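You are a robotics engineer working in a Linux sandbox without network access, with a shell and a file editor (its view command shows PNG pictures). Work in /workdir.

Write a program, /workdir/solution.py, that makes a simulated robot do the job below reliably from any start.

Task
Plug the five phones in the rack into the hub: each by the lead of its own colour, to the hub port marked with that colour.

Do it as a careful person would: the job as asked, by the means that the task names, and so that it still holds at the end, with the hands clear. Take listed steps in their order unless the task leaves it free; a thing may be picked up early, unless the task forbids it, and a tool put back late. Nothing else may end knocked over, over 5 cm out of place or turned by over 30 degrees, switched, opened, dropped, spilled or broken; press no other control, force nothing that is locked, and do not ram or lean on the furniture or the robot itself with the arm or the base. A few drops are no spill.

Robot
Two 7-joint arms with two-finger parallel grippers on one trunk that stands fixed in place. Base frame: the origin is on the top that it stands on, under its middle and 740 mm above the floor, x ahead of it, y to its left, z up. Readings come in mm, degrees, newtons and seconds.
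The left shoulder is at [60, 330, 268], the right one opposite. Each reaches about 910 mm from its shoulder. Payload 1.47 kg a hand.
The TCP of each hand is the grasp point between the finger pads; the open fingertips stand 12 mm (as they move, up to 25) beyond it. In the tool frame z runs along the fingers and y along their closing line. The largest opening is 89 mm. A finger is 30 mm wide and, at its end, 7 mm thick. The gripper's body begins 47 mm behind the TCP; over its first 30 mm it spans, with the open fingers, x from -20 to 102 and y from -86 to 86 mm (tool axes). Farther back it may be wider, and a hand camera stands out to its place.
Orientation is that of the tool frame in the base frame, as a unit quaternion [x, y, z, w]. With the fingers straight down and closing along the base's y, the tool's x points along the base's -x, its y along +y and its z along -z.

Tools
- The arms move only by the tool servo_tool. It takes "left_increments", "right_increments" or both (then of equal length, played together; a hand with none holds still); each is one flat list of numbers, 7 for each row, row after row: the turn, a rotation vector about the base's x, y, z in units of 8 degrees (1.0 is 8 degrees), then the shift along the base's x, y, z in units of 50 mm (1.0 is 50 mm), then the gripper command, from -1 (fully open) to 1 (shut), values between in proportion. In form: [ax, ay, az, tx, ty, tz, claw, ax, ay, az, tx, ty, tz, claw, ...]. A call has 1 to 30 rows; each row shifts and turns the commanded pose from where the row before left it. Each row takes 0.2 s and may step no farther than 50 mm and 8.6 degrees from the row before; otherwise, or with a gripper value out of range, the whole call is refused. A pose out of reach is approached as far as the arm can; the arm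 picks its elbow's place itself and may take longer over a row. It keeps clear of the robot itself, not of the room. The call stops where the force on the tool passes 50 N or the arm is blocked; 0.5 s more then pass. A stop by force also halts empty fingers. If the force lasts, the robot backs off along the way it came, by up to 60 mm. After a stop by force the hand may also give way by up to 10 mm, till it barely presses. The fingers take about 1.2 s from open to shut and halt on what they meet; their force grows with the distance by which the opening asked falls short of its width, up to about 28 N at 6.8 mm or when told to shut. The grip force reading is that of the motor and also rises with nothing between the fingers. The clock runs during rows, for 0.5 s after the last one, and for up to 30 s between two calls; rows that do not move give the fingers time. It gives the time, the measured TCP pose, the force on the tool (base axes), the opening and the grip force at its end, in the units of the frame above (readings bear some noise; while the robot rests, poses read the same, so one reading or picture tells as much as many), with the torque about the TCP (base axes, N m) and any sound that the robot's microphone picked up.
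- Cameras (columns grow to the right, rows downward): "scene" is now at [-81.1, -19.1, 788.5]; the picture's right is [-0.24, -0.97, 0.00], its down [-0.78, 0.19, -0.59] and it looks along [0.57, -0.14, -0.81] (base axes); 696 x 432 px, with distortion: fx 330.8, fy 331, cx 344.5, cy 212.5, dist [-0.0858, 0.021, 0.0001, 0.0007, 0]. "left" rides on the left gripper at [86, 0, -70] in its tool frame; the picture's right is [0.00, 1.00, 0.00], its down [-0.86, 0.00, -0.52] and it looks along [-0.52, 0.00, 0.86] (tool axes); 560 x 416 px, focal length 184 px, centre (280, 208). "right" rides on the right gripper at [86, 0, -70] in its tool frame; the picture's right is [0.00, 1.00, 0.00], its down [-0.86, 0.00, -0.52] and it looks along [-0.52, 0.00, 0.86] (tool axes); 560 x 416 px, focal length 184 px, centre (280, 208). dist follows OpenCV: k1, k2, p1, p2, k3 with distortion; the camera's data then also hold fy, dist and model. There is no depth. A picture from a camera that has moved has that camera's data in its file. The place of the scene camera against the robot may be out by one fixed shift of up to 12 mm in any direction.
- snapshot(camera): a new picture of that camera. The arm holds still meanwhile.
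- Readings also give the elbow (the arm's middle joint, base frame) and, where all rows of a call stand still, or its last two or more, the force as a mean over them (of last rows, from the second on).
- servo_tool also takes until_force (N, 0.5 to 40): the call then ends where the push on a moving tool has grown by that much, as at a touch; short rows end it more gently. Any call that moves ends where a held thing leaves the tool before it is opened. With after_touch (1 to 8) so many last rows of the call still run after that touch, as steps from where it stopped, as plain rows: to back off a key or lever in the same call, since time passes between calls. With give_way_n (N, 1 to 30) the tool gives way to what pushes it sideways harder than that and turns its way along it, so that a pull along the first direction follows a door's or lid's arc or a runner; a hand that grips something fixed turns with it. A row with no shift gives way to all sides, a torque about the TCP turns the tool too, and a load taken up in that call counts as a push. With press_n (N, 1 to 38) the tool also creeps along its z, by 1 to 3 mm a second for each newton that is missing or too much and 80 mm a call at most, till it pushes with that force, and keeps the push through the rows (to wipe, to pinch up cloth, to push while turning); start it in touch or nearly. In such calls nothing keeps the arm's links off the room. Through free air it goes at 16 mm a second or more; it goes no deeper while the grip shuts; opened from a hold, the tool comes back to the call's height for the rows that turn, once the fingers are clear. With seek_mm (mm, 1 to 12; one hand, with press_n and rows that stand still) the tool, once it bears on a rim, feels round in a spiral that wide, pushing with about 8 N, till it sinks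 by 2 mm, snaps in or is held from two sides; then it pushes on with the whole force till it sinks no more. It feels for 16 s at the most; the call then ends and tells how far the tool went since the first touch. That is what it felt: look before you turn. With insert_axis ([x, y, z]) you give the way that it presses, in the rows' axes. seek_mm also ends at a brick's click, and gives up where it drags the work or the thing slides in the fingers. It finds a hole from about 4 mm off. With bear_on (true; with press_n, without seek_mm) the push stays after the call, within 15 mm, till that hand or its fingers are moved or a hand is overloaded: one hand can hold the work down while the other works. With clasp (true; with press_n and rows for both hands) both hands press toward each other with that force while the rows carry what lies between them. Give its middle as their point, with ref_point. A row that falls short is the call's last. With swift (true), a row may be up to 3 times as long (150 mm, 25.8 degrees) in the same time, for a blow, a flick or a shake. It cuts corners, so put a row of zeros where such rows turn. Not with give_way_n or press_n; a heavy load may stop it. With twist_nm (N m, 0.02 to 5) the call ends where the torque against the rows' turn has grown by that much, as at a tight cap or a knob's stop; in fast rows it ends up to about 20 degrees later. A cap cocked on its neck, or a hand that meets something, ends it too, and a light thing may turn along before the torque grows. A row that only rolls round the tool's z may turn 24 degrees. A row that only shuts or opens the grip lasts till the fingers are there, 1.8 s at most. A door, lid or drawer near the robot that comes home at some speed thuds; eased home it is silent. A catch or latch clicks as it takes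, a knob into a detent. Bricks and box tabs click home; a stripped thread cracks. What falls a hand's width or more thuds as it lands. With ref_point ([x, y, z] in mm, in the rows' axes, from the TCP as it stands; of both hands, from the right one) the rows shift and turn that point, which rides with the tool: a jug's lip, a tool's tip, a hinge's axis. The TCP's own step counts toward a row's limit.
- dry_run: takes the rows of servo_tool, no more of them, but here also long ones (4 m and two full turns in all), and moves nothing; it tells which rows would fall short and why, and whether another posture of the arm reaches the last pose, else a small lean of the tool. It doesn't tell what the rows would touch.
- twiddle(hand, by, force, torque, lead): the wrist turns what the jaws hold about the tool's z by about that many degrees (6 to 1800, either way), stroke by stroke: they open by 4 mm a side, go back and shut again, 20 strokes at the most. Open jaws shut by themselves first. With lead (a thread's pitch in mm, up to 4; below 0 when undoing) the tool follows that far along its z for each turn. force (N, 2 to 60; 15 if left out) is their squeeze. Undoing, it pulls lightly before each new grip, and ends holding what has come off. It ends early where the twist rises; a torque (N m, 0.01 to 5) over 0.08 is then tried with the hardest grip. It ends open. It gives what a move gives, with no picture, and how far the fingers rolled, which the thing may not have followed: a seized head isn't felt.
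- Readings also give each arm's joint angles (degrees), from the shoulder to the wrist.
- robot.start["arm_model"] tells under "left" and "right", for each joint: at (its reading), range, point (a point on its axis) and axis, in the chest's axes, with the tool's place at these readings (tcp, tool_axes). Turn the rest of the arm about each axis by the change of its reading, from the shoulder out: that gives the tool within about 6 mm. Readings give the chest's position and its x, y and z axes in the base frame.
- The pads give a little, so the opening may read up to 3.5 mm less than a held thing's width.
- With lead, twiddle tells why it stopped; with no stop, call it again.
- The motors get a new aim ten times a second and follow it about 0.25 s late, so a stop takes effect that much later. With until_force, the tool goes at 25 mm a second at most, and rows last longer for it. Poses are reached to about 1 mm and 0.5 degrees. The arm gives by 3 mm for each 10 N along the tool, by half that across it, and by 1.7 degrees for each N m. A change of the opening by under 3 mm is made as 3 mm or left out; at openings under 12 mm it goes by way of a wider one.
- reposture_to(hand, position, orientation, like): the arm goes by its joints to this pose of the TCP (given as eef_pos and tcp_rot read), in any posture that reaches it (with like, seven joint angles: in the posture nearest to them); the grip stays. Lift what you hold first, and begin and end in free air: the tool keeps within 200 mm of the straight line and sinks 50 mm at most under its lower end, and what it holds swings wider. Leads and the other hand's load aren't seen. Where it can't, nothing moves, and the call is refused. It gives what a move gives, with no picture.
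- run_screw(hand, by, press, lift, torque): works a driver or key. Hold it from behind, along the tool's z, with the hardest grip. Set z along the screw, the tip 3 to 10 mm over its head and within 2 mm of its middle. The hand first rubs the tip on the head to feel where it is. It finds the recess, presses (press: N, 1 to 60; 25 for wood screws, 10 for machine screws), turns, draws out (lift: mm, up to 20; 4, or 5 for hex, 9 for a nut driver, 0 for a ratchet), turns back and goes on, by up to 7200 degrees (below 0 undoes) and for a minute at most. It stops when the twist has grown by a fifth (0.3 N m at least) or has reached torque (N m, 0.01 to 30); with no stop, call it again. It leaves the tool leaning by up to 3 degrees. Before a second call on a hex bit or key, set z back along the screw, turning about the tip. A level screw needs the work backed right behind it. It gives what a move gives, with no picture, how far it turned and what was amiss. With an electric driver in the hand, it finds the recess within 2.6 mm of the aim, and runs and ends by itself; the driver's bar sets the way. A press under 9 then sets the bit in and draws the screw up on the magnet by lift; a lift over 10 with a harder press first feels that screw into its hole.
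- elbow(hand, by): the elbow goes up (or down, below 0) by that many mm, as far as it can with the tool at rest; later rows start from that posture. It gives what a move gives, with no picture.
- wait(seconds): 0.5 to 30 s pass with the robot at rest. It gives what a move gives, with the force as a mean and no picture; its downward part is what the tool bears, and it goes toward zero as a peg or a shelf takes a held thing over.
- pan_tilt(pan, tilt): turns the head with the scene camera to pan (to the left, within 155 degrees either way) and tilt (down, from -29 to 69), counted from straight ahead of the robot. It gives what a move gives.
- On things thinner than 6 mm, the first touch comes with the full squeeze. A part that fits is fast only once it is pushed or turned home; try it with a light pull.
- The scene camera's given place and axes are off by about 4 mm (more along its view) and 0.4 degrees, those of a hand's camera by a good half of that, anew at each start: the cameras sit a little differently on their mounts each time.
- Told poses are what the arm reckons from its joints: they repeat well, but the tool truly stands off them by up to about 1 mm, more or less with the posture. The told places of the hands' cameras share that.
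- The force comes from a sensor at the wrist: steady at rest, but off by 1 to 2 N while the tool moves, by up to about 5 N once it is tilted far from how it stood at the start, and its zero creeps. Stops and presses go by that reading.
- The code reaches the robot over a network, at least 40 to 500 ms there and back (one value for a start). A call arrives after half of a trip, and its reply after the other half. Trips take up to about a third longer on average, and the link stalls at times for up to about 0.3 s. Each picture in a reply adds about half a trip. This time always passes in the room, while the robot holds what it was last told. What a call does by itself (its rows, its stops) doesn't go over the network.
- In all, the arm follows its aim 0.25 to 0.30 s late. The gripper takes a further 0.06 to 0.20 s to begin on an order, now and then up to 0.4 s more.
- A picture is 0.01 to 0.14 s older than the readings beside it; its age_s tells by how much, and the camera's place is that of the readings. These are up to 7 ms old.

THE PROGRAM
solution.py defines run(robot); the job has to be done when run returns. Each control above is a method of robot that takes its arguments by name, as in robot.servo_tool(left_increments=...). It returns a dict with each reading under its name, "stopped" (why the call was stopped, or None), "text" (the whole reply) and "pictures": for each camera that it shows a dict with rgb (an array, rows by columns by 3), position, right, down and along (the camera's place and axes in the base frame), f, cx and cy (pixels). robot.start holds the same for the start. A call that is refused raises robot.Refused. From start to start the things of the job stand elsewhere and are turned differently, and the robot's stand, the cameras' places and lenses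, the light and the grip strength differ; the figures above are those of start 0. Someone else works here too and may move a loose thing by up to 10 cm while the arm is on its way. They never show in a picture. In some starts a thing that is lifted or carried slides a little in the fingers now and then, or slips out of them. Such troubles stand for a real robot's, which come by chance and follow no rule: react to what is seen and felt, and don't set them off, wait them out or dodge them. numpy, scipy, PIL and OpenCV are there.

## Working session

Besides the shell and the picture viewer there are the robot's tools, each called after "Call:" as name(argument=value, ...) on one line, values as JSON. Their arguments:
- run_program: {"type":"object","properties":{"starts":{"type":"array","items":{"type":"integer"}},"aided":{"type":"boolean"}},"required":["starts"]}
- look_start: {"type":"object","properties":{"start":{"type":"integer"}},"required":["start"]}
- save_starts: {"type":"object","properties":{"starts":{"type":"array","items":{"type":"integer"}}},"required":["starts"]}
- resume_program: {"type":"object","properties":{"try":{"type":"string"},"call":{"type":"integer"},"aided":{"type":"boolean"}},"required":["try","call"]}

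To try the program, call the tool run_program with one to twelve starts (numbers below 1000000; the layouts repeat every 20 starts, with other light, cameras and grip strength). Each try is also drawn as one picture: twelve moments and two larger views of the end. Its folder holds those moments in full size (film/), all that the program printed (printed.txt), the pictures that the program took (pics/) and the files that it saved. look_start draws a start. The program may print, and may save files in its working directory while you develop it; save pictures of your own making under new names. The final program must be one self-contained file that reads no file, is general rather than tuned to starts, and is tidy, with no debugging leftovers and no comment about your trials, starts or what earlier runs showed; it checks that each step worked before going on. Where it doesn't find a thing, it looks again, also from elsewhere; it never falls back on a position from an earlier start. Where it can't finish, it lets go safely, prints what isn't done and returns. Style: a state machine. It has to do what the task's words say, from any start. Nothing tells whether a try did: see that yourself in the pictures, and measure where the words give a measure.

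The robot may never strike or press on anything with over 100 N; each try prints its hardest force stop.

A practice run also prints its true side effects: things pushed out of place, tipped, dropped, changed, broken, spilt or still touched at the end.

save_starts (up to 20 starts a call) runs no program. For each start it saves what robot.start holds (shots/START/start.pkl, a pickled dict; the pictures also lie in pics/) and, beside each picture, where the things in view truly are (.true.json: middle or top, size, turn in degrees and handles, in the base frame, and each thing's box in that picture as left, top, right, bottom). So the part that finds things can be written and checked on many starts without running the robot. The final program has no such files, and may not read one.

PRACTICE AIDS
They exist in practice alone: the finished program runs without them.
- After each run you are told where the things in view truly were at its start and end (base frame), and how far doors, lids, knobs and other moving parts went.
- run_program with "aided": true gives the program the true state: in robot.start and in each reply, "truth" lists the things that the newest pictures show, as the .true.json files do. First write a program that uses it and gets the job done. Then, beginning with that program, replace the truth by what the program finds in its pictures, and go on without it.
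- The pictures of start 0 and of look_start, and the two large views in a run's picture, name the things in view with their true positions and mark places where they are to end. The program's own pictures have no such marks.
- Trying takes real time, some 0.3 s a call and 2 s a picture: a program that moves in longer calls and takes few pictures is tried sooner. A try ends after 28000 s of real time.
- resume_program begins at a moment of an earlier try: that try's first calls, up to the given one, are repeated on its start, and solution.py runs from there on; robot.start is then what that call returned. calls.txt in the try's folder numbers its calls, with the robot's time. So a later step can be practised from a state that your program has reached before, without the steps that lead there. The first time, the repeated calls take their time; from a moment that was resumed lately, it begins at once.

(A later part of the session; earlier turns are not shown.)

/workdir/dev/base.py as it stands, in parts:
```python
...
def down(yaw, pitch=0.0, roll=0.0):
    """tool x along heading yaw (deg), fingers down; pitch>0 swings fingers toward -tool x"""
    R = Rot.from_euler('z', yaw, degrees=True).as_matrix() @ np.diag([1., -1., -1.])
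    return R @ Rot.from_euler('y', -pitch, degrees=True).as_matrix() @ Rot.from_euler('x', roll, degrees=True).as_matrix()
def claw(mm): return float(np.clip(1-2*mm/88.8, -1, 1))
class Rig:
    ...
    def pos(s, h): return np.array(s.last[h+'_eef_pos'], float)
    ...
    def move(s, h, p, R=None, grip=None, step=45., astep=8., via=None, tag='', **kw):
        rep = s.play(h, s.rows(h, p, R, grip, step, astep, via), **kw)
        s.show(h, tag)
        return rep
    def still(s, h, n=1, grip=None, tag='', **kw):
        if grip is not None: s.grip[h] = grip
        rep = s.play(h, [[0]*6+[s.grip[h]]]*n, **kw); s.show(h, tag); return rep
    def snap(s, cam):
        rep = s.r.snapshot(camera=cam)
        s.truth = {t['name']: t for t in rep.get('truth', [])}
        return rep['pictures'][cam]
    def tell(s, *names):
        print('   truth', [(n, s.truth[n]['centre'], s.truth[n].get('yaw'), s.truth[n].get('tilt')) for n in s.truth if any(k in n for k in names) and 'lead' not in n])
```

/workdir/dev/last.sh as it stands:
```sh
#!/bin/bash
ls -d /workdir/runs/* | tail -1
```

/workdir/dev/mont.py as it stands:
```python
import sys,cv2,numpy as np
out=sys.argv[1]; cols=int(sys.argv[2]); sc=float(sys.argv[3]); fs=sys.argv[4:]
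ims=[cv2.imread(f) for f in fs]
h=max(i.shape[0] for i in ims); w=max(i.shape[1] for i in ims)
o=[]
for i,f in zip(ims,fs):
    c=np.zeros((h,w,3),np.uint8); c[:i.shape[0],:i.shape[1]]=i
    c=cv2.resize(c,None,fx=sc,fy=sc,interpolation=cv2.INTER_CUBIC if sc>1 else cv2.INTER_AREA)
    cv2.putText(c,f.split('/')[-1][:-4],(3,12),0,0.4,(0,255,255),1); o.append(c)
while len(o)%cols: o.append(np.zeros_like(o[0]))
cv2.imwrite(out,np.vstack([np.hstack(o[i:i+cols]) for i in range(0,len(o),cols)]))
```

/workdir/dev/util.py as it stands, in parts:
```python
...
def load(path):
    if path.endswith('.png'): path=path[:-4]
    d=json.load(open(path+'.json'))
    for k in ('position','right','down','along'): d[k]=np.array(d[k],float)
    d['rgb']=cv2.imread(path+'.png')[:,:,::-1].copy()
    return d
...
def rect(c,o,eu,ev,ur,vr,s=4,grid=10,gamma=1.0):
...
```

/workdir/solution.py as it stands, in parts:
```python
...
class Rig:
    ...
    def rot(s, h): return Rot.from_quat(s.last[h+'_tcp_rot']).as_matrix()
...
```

View /workdir/tmp/a.png

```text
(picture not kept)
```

```bash
cd /workdir
cat > dev/e6.py <<'EOF'
def run(robot):
    g = Rig(robot)
    hub = np.array([386, 57, 0.]); yaw = -2
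    Q = Rot.from_euler('z', yaw, degrees=True)
    H = lambda a, b, z: hub + Q.apply([a, b, z])
    h = 'right'
    loc = lambda: Q.inv().apply(g.pos(h)-hub)
    F = lambda: Q.inv().apply(g.last[h+'_force'])
    show = g.show; g.show = lambda *a: None
    g.move(h, H(66, -103.5, 109), down(yaw), step=3); print(loc())
    g.move(h, H(56, -103.5, 109), step=2); print(loc(), F())
    g.move(h, H(40, -103.5, 109), step=2); print(loc(), F(), g.last.get('heard'))
    g.move(h, H(51, -103.5, 109), step=4); print(loc(), F(), g.last.get('heard'))
    g.still(h, grip=claw(28))
    g.move(h, g.cmd[h][0]+[0, 0, 60], step=15); g.snap(h); g.tell('yellow')
    t = g.truth['yellow small plug']; hd = t['yaw']-90; p = np.array(t['centre'])
    u = np.array([np.cos(np.radians(hd)), np.sin(np.radians(hd)), 0])
    hd = (hd+180) % 360-180
    g.move(h, p+10*u+[0, 0, 150], down(hd), grip=claw(26)); g.snap(h)
    g.move(h, p*[1, 1, 0]+10*u+[0, 0, 26.5], step=15); g.snap(h)
    g.show = show
    g.still(h, grip=1, tag='shut'); g.snap(h); g.tell('yellow')
    g.move(h, p+10*u+[0, 0, 70], step=15); g.snap(h); g.tell('yellow')
    g.move(h, H(200, -130, 71.5), down(yaw), step=15, astep=6); g.snap(h); g.tell('yellow')
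    g.move(h, H(155, -88, 71.5), down(yaw), step=15); g.snap(h); g.tell('yellow')
    g.show = lambda *a: None
    c = np.array([155, -88, 71.5])
    for ax in (1, 2):
        out = []
        for d in (0.5, 0.5, 0.5, 0.5, -0.5, -0.5, -0.5, -0.5, 1, -1, 0, 0):
            c[ax] += d; g.move(h, H(*c)); out.append(loc()-c)
        print('axis', ax, '\n', np.array(out).T)
    for k in range(3):
        g.move(h, H(*(c+[10, 0, 0])), step=5); e1 = loc()-c
        g.move(h, H(*c), step=2); e2 = loc()-c
        g.move(h, H(*(c-[4, 0, 0])), step=1); print(e1, e2, loc()-c)
    for a in (142, 138, 134, 131, 128):
        g.move(h, H(a, -78, 71.5), step=2); print('face', a, loc(), F())
    g.move(h, H(140, -78, 71.5), step=4); g.snap(h); g.tell('yellow', 'phone')
EOF
cat dev/base.py dev/e6.py > solution.py
```

```text
(no output)
```

Call:
resume_program(try="runs/005_start3", call=25, aided=true)

```text
start 3: the program ran to its end; ended at 120 s after 59 calls; force stops 0; side effects: fr lead yellow c is still touched; fr lead yellow is still touched; picture: runs/008_start3/film.png
truly, at the start (base frame, mm): green lead middle [502.0, -433.0, 7.0]; green flat plug middle [359.0, -434.0, 9.0], turned 90.0 degrees; green small plug middle [643.0, -432.0, 9.0], turned -90.0 degrees; red lead middle [490.0, -395.0, 7.0]; red flat plug middle [633.0, -394.0, 9.0], turned -90.0 degrees; red small plug middle [349.0, -396.0, 9.0], turned 90.0 degrees; purple lead middle [501.0, -357.0, 7.0]; purple flat plug middle [357.0, -358.0, 9.0], turned 90.0 degrees; purple small plug middle [642.0, -356.0, 9.0], turned -90.0 degrees; blue lead middle [488.0, -319.0, 7.0]; blue flat plug middle [631.0, -318.0, 9.0], turned -90.0 degrees; blue small plug middle [346.0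, -320.0, 9.0], turned 90.0 degrees; yellow lead middle [498.0, -281.0, 7.0]; yellow flat plug middle [354.0, -282.0, 9.0], turned 90.0 degrees; yellow small plug middle [639.0, -280.0, 9.0], turned -90.0 degrees; flashing hub middle [386.0, 57.0, 86.0], turned 88.0 degrees
truly, at the end (base frame, mm): green lead middle [502.0, -433.0, 7.0]; green flat plug middle [359.0, -434.0, 9.0], turned 90.0 degrees; green small plug middle [643.0, -432.0, 9.0], turned -90.0 degrees; red lead middle [490.0, -395.0, 7.0]; red flat plug middle [633.0, -394.0, 9.0], turned -90.0 degrees; red small plug middle [349.0, -396.0, 9.0], turned 90.0 degrees; purple lead middle [501.0, -357.0, 7.0]; purple flat plug middle [357.0, -358.0, 9.0], turned 90.0 degrees; purple small plug middle [642.0, -356.0, 9.0], turned -90.0 degrees; blue lead middle [488.0, -319.0, 7.0]; blue flat plug middle [631.0, -318.0, 9.0], turned -90.0 degrees; blue small plug middle [346.0, -320.0, 9.0], turned 90.0 degrees; yellow lead middle [530.0, -3.0, 61.0]; yellow flat plug middle [425.0, -48.0, 88.0], turned 88.0 degrees; yellow small plug middle [514.0, -27.0, 50.0], turned 88.0 degrees; cased phone middle [422.0, -32.0, 49.0], turned 88.0 degrees
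[  66.6 -104.2  109.2]
[  60.9 -104.4  109.9] [10.6  2.5 -4.2]
[  51.9 -104.   112.2] [20.3  3.7 -4.7] snap
[  52.8 -103.8  109.6] [ 4.3  0.8 -2.4] None
   truth [('yellow flat plug', [425.0, -48.0, 88.0], 88.0, 90), ('yellow small plug', [605.0, -223.0, 4.0], -153.0, 86)]
t=62.2 shut r [ 599.5 -214.7   26.2] e [1.  0.6 0.3] [0.3 0.2 0.3] F [-0.3, 0.2, -0.1] o 12.4 28.1
   truth [('yellow flat plug', [425.0, -48.0, 88.0], 88.0, 90), ('yellow small plug', [604.0, -223.0, 4.0], -153.0, 86)]
t=64.2  r [ 599.6 -214.3   74.3] e [ 0.9  0.2 -0.3] [0.2 0.3 0.3] F [-0.1, 0.2, -0.4] o 12.4 27.8
   truth [('yellow flat plug', [425.0, -48.0, 88.0], 88.0, 90), ('yellow small plug', [604.0, -223.0, 53.0], -153.0, 86)]
t=69.3  r [580.4 -80.5  71.9] e [ 0.9  0.6 -0.4] [ 0.2 -0.3  0.2] F [0.0, -0.1, 0.1] o 12.8 28.0
   truth [('yellow flat plug', [425.0, -48.0, 88.0], 88.0, 90), ('yellow small plug', [571.0, -80.0, 50.0], 88.0, 86)]
t=71.5  r [536.6 -37.4  72.7] e [ 1.2  1.  -1.2] [ 0.2 -0.3  0.2] F [-0.3, 0.0, -0.3] o 12.8 28.4
   truth [('yellow flat plug', [425.0, -48.0, 88.0], 88.0, 90), ('yellow small plug', [528.0, -37.0, 51.0], 88.0, 86)]
axis 1 
 [[-0.8 -0.9 -0.9 -1.4 -1.3 -1.7 -0.6 -1.3 -0.7 -1.1 -1.  -1. ]
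 [-0.5 -1.1 -1.6 -0.8 -0.5 -1.  -0.8 -1.2 -1.2 -1.3 -1.2 -1.2]
 [ 0.8  0.7  0.7  0.5  0.6  0.2  0.5  0.3  0.3  0.   0.2  0.1]]
axis 2 
 [[-1.  -1.  -0.9 -0.9 -0.9 -0.9 -1.1 -1.1 -1.  -1.1 -1.1 -1.1]
 [-1.2 -1.2 -1.1 -1.1 -1.1 -1.2 -1.3 -1.3 -1.1 -1.4 -1.3 -1.3]
 [ 0.6  0.   0.5 -0.2  0.3  0.8  0.   0.7  1.   0.7  0.9  0.8]]
[ 9.4 -0.9  0.9] [-0.7 -0.8  0.2] [-5.  -1.1  0.6]
[ 9.  -0.9  1. ] [-1.1 -0.5  0.1] [-4.6 -0.8  0.3]
[ 9.2 -1.   0.6] [-0.9 -1.5  0.2] [-4.9 -1.2  1. ]
face 142 [141.4 -79.2  72.4] [-0.1  0.2 -0.3]
face 138 [138.7 -79.2  72.9] [ 3.3  0.7 -0.5]
face 134 [138.6 -79.3  73.3] [ 8.5  0.8 -1.4]
face 131 [138.2 -80.   74.7] [13.9  2.4 -2.9]
face 128 [138.  -80.1  74.9] [18.3  2.3 -3.6]
   truth [('yellow flat plug', [425.0, -48.0, 88.0], 88.0, 90), ('yellow small plug', [513.0, -26.0, 50.0], 88.0, 86), ('cased phone', [426.0, 56.0, 49.0], 88.0, 0)]
```

```bash
cd /workdir && R=$(dev/last.sh); head -14 $R/printed.txt | cut -c1-160; tail -1 $R/calls.txt; python3 dev/mont.py tmp/a.png 3 1 $(ls $R/pics/*right.png | tail -3)
```

```text
[  66.6 -104.2  109.2]
[  60.9 -104.4  109.9] [10.6  2.5 -4.2]
[  51.9 -104.   112.2] [20.3  3.7 -4.7] snap
[  52.8 -103.8  109.6] [ 4.3  0.8 -2.4] None
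   truth [('yellow flat plug', [425.0, -48.0, 88.0], 88.0, 90), ('yellow small plug', [605.0, -223.0, 4.0], -153.0, 86)]
t=62.2 shut r [ 599.5 -214.7   26.2] e [1.  0.6 0.3] [0.3 0.2 0.3] F [-0.3, 0.2, -0.1] o 12.4 28.1
   truth [('yellow flat plug', [425.0, -48.0, 88.0], 88.0, 90), ('yellow small plug', [604.0, -223.0, 4.0], -153.0, 86)]
t=64.2  r [ 599.6 -214.3   74.3] e [ 0.9  0.2 -0.3] [0.2 0.3 0.3] F [-0.1, 0.2, -0.4] o 12.4 27.8
   truth [('yellow flat plug', [425.0, -48.0, 88.0], 88.0, 90), ('yellow small plug', [604.0, -223.0, 53.0], -153.0, 86)]
t=69.3  r [580.4 -80.5  71.9] e [ 0.9  0.6 -0.4] [ 0.2 -0.3  0.2] F [0.0, -0.1, 0.1] o 12.8 28.0
   truth [('yellow flat plug', [425.0, -48.0, 88.0], 88.0, 90), ('yellow small plug', [571.0, -80.0, 50.0], 88.0, 86)]
t=71.5  r [536.6 -37.4  72.7] e [ 1.2  1.  -1.2] [ 0.2 -0.3  0.2] F [-0.3, 0.0, -0.3] o 12.8 28.4
   truth [('yellow flat plug', [425.0, -48.0, 88.0], 88.0, 90), ('yellow small plug', [528.0, -37.0, 51.0], 88.0, 86)]
axis 1 
84 119.3 s snapshot
```

View /workdir/tmp/a.png

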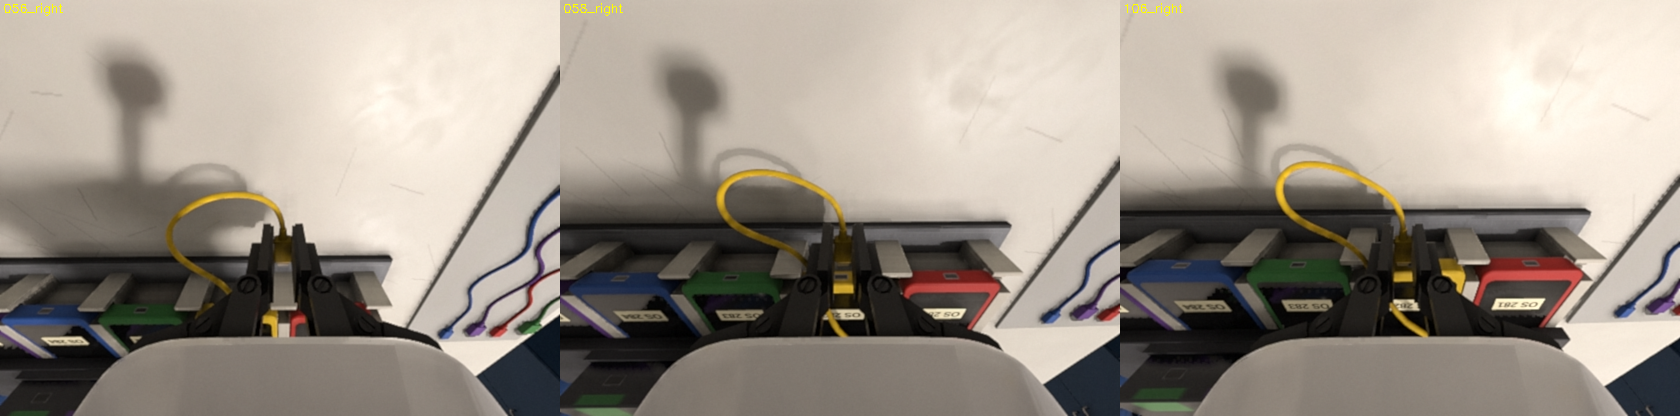

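```bash
cd /workdir && python3 - <<'EOF'
import sys; sys.path.insert(0,'/workdir/dev')
from util import *
R=Rot.from_euler('z',-2,degrees=True).as_matrix(); o=np.array([386,57,0.]); ea,eb,ez=R.T
ims=[rect(load(p),o+6*ez,eb,ea,(-260,60),(90,160),4,gamma=.8) for p in ['runs/007_start3/pics/129_right','runs/007_start3/pics/212_right','runs/008_start3/pics/106_right']]
cv2.imwrite('/workdir/tmp/a.png',np.vstack(ims))
EOF
cat > dev/e7.py <<'EOF'
def run(robot):
    g = Rig(robot)
    hub = np.array([386, 57, 0.]); yaw = -2
    Q = Rot.from_euler('z', yaw, degrees=True)
    H = lambda a, b, z: hub + Q.apply([a, b, z])
    h = 'right'
    loc = lambda: Q.inv().apply(g.pos(h)-hub)
    F = lambda: Q.inv().apply(g.last[h+'_force'])
    g.show = lambda *a: None
    g.move(h, H(145, -79, 72), down(yaw), step=3)
    def probe(a0, b, z, push=4):
        g.move(h, H(a0+3, b, z), step=3)
        p0 = loc()
        g.move(h, H(a0-push, b, z), step=1.5)
        print('  at', p0[1:], '->', loc()-[a0, 0, 0], 'F', F(), g.last.get('heard', ''))
        g.move(h, H(a0+3, b, z), step=3)
    for db in (3, 2, 1, 0, -1, -2, -3): probe(138.7, -88+db, 70.7)
    for dz in (-3, -2, -1, 1, 2, 3): probe(138.7, -88, 70.7+dz)
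    g.move(h, H(142, -88, 70.7), step=3)
    for a in np.arange(137, 112, -2.):
        g.move(h, H(a, -88, 70.7), step=2); print(a, loc(), F(), g.last.get('heard', ''))
        if g.last.get('heard'): break
    for a in np.arange(a+4, 141, 3.):
        g.move(h, H(a, -88, 70.7), step=3); print('pull', a, loc(), F(), g.last.get('heard', ''))
    g.snap(h); g.tell('yellow', 'phone')
EOF
cat dev/base.py dev/e7.py > solution.py
```

```text
(no output)
```

View /workdir/tmp/a.png

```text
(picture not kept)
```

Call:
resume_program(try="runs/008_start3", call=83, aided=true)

```text
start 3: the program ran to its end; ended at 200 s after 63 calls; force stops 0; side effects: fr lead yellow c is still touched; fr lead yellow is still touched; picture: runs/009_start3/film.png
truly, at the start (base frame, mm): green lead middle [502.0, -433.0, 7.0]; green flat plug middle [359.0, -434.0, 9.0], turned 90.0 degrees; green small plug middle [643.0, -432.0, 9.0], turned -90.0 degrees; red lead middle [490.0, -395.0, 7.0]; red flat plug middle [633.0, -394.0, 9.0], turned -90.0 degrees; red small plug middle [349.0, -396.0, 9.0], turned 90.0 degrees; purple lead middle [501.0, -357.0, 7.0]; purple flat plug middle [357.0, -358.0, 9.0], turned 90.0 degrees; purple small plug middle [642.0, -356.0, 9.0], turned -90.0 degrees; blue lead middle [488.0, -319.0, 7.0]; blue flat plug middle [631.0, -318.0, 9.0], turned -90.0 degrees; blue small plug middle [346.0, -320.0, 9.0], turned 90.0 degrees; yellow lead middle [498.0, -281.0, 7.0]; yellow flat plug middle [354.0, -282.0, 9.0], turned 90.0 degrees; yellow small plug middle [639.0, -280.0, 9.0], turned -90.0 degrees; flashing hub middle [386.0, 57.0, 86.0], turned 88.0 degrees
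truly, at the end (base frame, mm): green lead middle [502.0, -433.0, 7.0]; green flat plug middle [359.0, -434.0, 9.0], turned 90.0 degrees; green small plug middle [643.0, -432.0, 9.0], turned -90.0 degrees; red lead middle [490.0, -395.0, 7.0]; red flat plug middle [633.0, -394.0, 9.0], turned -90.0 degrees; red small plug middle [349.0, -396.0, 9.0], turned 90.0 degrees; purple lead middle [501.0, -357.0, 7.0]; purple flat plug middle [357.0, -358.0, 9.0], turned 90.0 degrees; purple small plug middle [642.0, -356.0, 9.0], turned -90.0 degrees; blue lead middle [488.0, -319.0, 7.0]; blue flat plug middle [631.0, -318.0, 9.0], turned -90.0 degrees; blue small plug middle [346.0, -320.0, 9.0], turned 90.0 degrees; yellow lead middle [524.0, -15.0, 62.0]; yellow flat plug middle [413.0, -50.0, 88.0], turned 87.0 degrees; yellow small plug middle [511.0, -40.0, 49.0], turned 88.0 degrees; cased phone middle [411.0, -34.0, 49.0], turned 86.0 degrees
  at [-85.5  70.4] -> [ -0.4 -85.9  72.3] F [ 5.3  0.9 -1.4] 
  at [-87.4  70.8] -> [ -0.9 -87.   71.9] F [ 4.7  1.3 -0.9] 
  at [-87.3  71. ] -> [ -0.6 -88.   72. ] F [ 4.6  1.1 -0.2] 
  at [-89.3  70.7] -> [ -0.7 -89.6  72. ] F [ 5.4  1.2 -1.3] 
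  at [-90.6  70.4] -> [ -0.3 -91.1  71.8] F [ 5.6  1.1 -1.2] 
  at [-92.3  70.2] -> [ -0.3 -92.2  72.2] F [ 5.5  1.1 -0.1] 
  at [-93.6  70.7] -> [ -0.3 -94.2  72.2] F [ 5.6  1.  -0.7] 
  at [-90.9  67.3] -> [ -0.3 -91.   69.3] F [ 5.4  1.2 -1.4] 
  at [-90.7  68.7] -> [ -0.3 -91.2  69.6] F [ 5.7  1.3 -0.9] 
  at [-91.4  69.8] -> [ -0.2 -91.5  71.1] F [ 6.5  2.3 -0.7] 
  at [-91.6  71.8] -> [ -0.7 -92.   73.1] F [ 5.4  1.  -1.3] 
  at [-91.6  72.6] -> [ -0.6 -91.8  73.5] F [ 5.3  1.1 -0.6] 
  at [-91.6  73.8] -> [ -0.6 -92.5  75. ] F [ 7.3  1.4 -1.3] 
137.0 [138.3 -92.7  71.7] [ 2.9 -0.4  0.6] 
135.0 [138.1 -92.9  71.9] [ 7.6  1.5 -1.1] 
133.0 [138.1 -92.8  72.4] [ 9.3  1.3 -1.6] 
131.0 [137.8 -93.5  73.1] [12.1  2.  -1.9] 
129.0 [137.8 -93.8  74.3] [16.5  2.4 -2.8] 
127.0 [137.7 -94.1  74.5] [17.4  1.8 -1.7] 
125.0 [137.6 -94.1  75.2] [20.8  2.  -2.6] 
123.0 [137.6 -94.6  75.5] [25.6  3.9 -4.4] 
121.0 [137.4 -94.9  75.9] [28.   3.6 -4.7] 
119.0 [133.  -96.7  76.2] [22.7 -0.  -1.7] 
117.0 [132.8 -96.8  76.3] [25.6  0.3 -2.9] 
115.0 [132.7 -96.8  76.4] [28.1 -0.1 -2.4] 
113.0 [126.2 -99.1  75.2] [20.  -4.8  0. ] 
pull 117.0 [126.3 -98.2  75.2] [14.9 -4.8  1.3] 
pull 120.0 [126.6 -95.4  73.8] [ 9.6 -2.9  2.1] 
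pull 123.0 [125.8 -93.6  72.1] [ 5.6 -1.  -0.3] 
pull 126.0 [126.  -93.5  71.8] [ 1.6 -2.1  1.8] 
pull 129.0 [128.7 -91.8  70.9] [-0.1 -0.   0. ] 
pull 132.0 [130.9 -92.2  70.1] [-0.1  0.1 -0.5] 
pull 135.0 [134.5 -92.4  70.8] [-0.6  0.2 -0.6] 
pull 138.0 [137.6 -92.3  71.2] [-0.4  0.2 -0.5] 
   truth [('yellow flat plug', [413.0, -50.0, 88.0], 87.0, 90), ('yellow small plug', [511.0, -40.0, 49.0], 88.0, 86), ('cased phone', [417.0, 54.0, 49.0], 86.0, 0)]
```

```bash
cd /workdir
python3 - <<'EOF'
import sys; sys.path.insert(0,'/workdir/dev')
from util import *
ex,ey,ez=np.eye(3)
ims=[]
for s in range(20):
    c=load(f'shots/{s}/pics/000_scene')
    ims.append(rect(c,np.zeros(3),-ey,-ex,(-600,600),(-850,-100),0.33,grid=0))
    cv2.putText(ims[-1],str(s),(3,12),0,0.5,(0,255,255),1)
cv2.imwrite('/workdir/tmp/a.png',np.vstack([np.hstack(ims[i:i+4]) for i in range(0,20,4)]))
EOF
```

```text
(no output)
```

View /workdir/tmp/a.png

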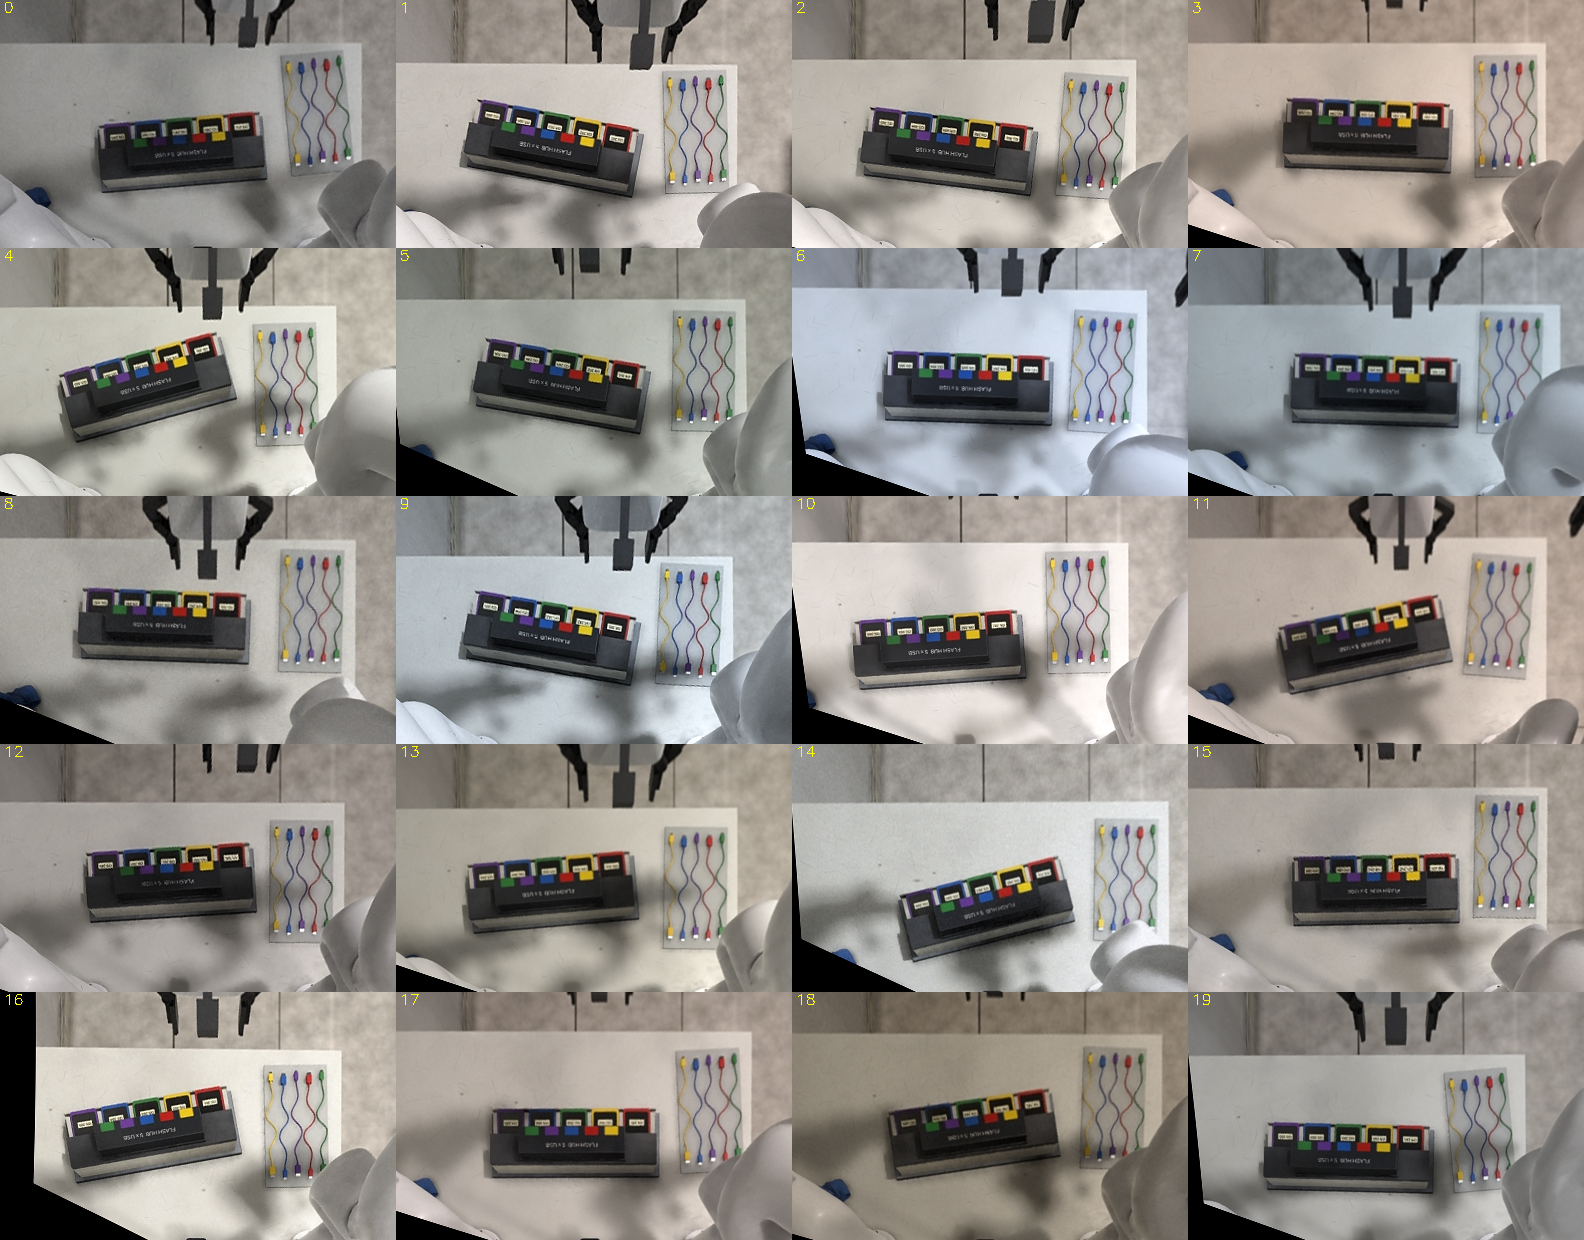

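```bash
cd /workdir && cat > dev/e8.py <<'EOF'
import numpy as np
from scipy.spatial.transform import Rotation as Rot
np.set_printoptions(precision=1, suppress=True)
UP = np.array([0., 0., 1.])
def rz(d): return Rot.from_euler('z', d, degrees=True).as_matrix()
def down(yaw, pitch=0.): return rz(yaw) @ np.diag([1., -1., -1.]) @ Rot.from_euler('y', -pitch, degrees=True).as_matrix()
def wrap(d): return (d+180) % 360-180
class Arm:
    def __init__(s, robot, name):
        s.robot, s.name, s.claw = robot, name, -1.
        s.sign = 1 if name == 'left' else -1
        s.read(robot.start)
    def read(s, r):
        n = s.name
        s.pos = np.array(r[n+'_eef_pos']); s.rot = Rot.from_quat(r[n+'_tcp_rot']).as_matrix()
        s.force = np.array(r[n+'_force']); s.opening = r[n+'_opening']; s.q = np.array(r[n+'_joint angles']); s.stopped = r['stopped']; s.heard = r.get('heard'); s.t = r['t']
    def phi(s, p): return np.degrees(np.arctan2(p[1]-330*s.sign, p[0]-60))
    @property
    def yaw(s):
        y = np.degrees(np.arctan2(s.rot[1, 0], s.rot[0, 0])); g = s.phi(s.pos)+s.sign*s.q[6]
        return g+wrap(y-g)
    def play(s, rows, **kw):
        for i in range(0, len(rows), 30):
            s.read(s.robot.servo_tool(**{s.name+'_increments': [float(v) for r in rows[i:i+30] for v in list(r)+[s.claw]]}, **kw))
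            if s.stopped: break
    def go(s, *way, step=40., turn=8., **kw):
        p0, R0, y0, rows = s.pos, s.rot, s.yaw, []
        for w in way:
            p, y = np.array(w[0], float), w[1]; pitch = w[2] if len(w) > 2 else 0
            n = max(1, int(np.ceil(max(np.linalg.norm(p-p0)/step, (abs(y-y0)+abs(pitch))/turn))))
            E = Rot.from_matrix(down(y0).T @ R0).as_rotvec(); E1 = Rot.from_matrix(down(y).T @ down(y, pitch)).as_rotvec()
            for k in range(1, n+1):
                R = down(y0+(y-y0)*k/n) @ Rot.from_rotvec(E+(E1-E)*k/n).as_matrix()
                rows.append(list(Rot.from_matrix(R @ R0.T).as_rotvec(degrees=True)/8)+list((p-p0)/n/50)); R0 = R
            p0, y0 = p, y
        s.play(rows, **kw)
    def shift(s, d, step=40., **kw):
        n = max(1, int(np.ceil(np.linalg.norm(d)/step))); s.play([[0, 0, 0]+list(np.array(d)/n/50)]*n, **kw)
    def settle(s, p):
        for k in range(3):
            if np.abs(p-s.pos).max() < .4: break
            s.shift((p-s.pos)*.9)
    def grip(s, mm):
        s.claw = float(np.clip(1-2*mm/88.8, -1, 1)); s.play([[0]*6])
    def show(s, tag): print(f'{s.t:.0f} {tag} {s.name[0]}', s.pos, f'yaw {s.yaw:.0f}', 'q', s.q.round().astype(int), 'F', s.force, s.opening, (s.stopped or '')[-40:])
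def run(robot):
    T = {t['name']: t for t in robot.start['truth']}
    def see(cam):
        T.update({t['name']: t for t in robot.snapshot(camera=cam)['truth']})
    if 'flashing hub' in T: hub = np.array(T['flashing hub']['centre'])*[1, 1, 0]; ry = T['flashing hub']['yaw']-90
    Q = rz(ry); H = lambda a, b, z: hub+Q @ np.array([a, b, z])
    L, R = Arm(robot, 'left'), Arm(robot, 'right')
    park = {'left': [330, 330, 300], 'right': [350, -400, 300]}
    L.go((park['left'], 0)); R.go((park['right'], 0))
    def tell(c): print('   ', [(n[-10:-5], T[n]['centre'], T[n]['yaw']-90, T[n]['tilt']) for n in T if c in n and 'plug' in n])
    def pick(A, name, yawhint):
        t = T[name]; p = np.array(t['centre']); hd = yawhint+wrap(t['yaw']-90-yawhint)
        u = rz(hd)[:, 0]; g = p+(10.5 if 'flat' in name else 10)*u
        A.claw = 1-2*28/88.8
        A.go((g*[1, 1, 0]+150*UP, hd)); see(A.name); A.show('over')
        A.go((g+40*UP, hd), step=25); see(A.name); A.settle(g+40*UP)
        A.shift([0, 0, -25], step=2.5, until_force=3); A.show('touch')
        A.shift([0, 0, .5]); A.grip(0); see(A.name); A.show('shut')
        t = T[name]; tl = np.radians(90-t['tilt'])
        tip = np.array(t['centre'])+[0, 0, .3]+(16.5 if 'flat' in name else 14)*(-u*np.cos(tl)+UP*np.sin(tl))
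        return A.rot.T @ (tip-A.pos), hd
    def insert(A, tip, hole, depth):
        P = hole-down(ry) @ tip; ea = Q[:, 0]
        A.go((P+15*ea, ry), step=15); see(A.name)
        for off in [(0, 0), (0, -1.4), (1.4, 0), (-1.4, 0), (0, 1.4), (1.4, -1.4), (-1.4, -1.4), (1.4, 1.4), (-1.4, 1.4)]:
            P1 = P+Q @ np.array([0, off[0], off[1]-.5])
            A.go((P1+3*ea, ry), step=6); A.settle(P1+3*ea); f0 = A.force
            A.shift(-5.5*ea, step=2); cmd = 2.5; log = []
            for k in range(20):
                F = Q.T @ (A.force-f0); d = Q.T @ (A.pos-P); log.append(f'{d} {F}')
                if A.heard or F[0] > 27 or (F[0] > 9 and d[0] > -2.2): break
                A.shift(Q @ np.array([-1.8, .3*F[1], .3*F[2]])); cmd += 1.8
            print('  probe', off, len(log), A.heard, ' | '.join(log[1::2] if not A.heard else log[-8:]))
            A.shift(ea*max(0, F[0]/1.8-(0 if not A.heard else .5)))
            if d[0] < 1.5-depth: return True
    for c, pb, fb, hand, side in [('blue', 0, 88, L, 40), ('purple', 52, 176, L, 45), ('green', 104, 0, R, -50), ('yellow', -104, -88, R, -35), ('red', -52, -176, R, -45)]:
        print(c)
        far = abs(wrap(T[c+' flat plug']['yaw']-90)) > 90
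        tip, hd = pick(R, c+' flat plug', 180 if far else 0)
        other = np.array(T[c+' small plug']['centre']); u = rz(hd)[:, 0]
        R.go((R.pos+40*UP, hd), (other*[1, 1, 0]-170*u+220*UP, hd), (other*[1, 1, 0]-90*u+300*UP, hd), step=25); see('right'); tell(c); R.show('lifted')
        v = rz(ry+side)[:, 0]; land = H(58, pb, 0)+225*v
        R.go((land-75*v+300*UP, ry+side), step=25); see('right'); see('scene'); tell(c)
        R.go((land-100*v+230*UP, ry+side), (land-170*v+160*UP, ry+side*.6), (H(80, pb, 125), ry), step=15, turn=5); see('right'); tell(c)
        insert(R, tip, H(35, pb, 88), 10)
        R.grip(28); R.go((R.pos+100*UP, ry), step=20); see('right'); tell(c)
        if hand is L: R.go((park['right'], 0))
        hand.go((hand.pos*[1, 1, 0]+220*UP, hand.yaw))
        tip, hd = pick(hand, c+' small plug', -180 if hand is L else 180)
        sg = np.sign(hd)
        hand.go((hand.pos+45*UP, hd), (H(200, fb-sg*40, 72), ry), step=12, turn=6); see(hand.name); tell(c); hand.show('front')
        insert(hand, tip, H(115, fb, 49), 7)
        hand.grip(24); hand.go((hand.pos+130*UP, ry), step=20); see(hand.name); tell(c)
        if hand is L: L.go((park['left'], 0))
        else: R.go((R.pos*[1, 1, 0]+250*UP, 0))
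        see('scene')
EOF
cp dev/e8.py solution.py
```

```text
(no output)
```

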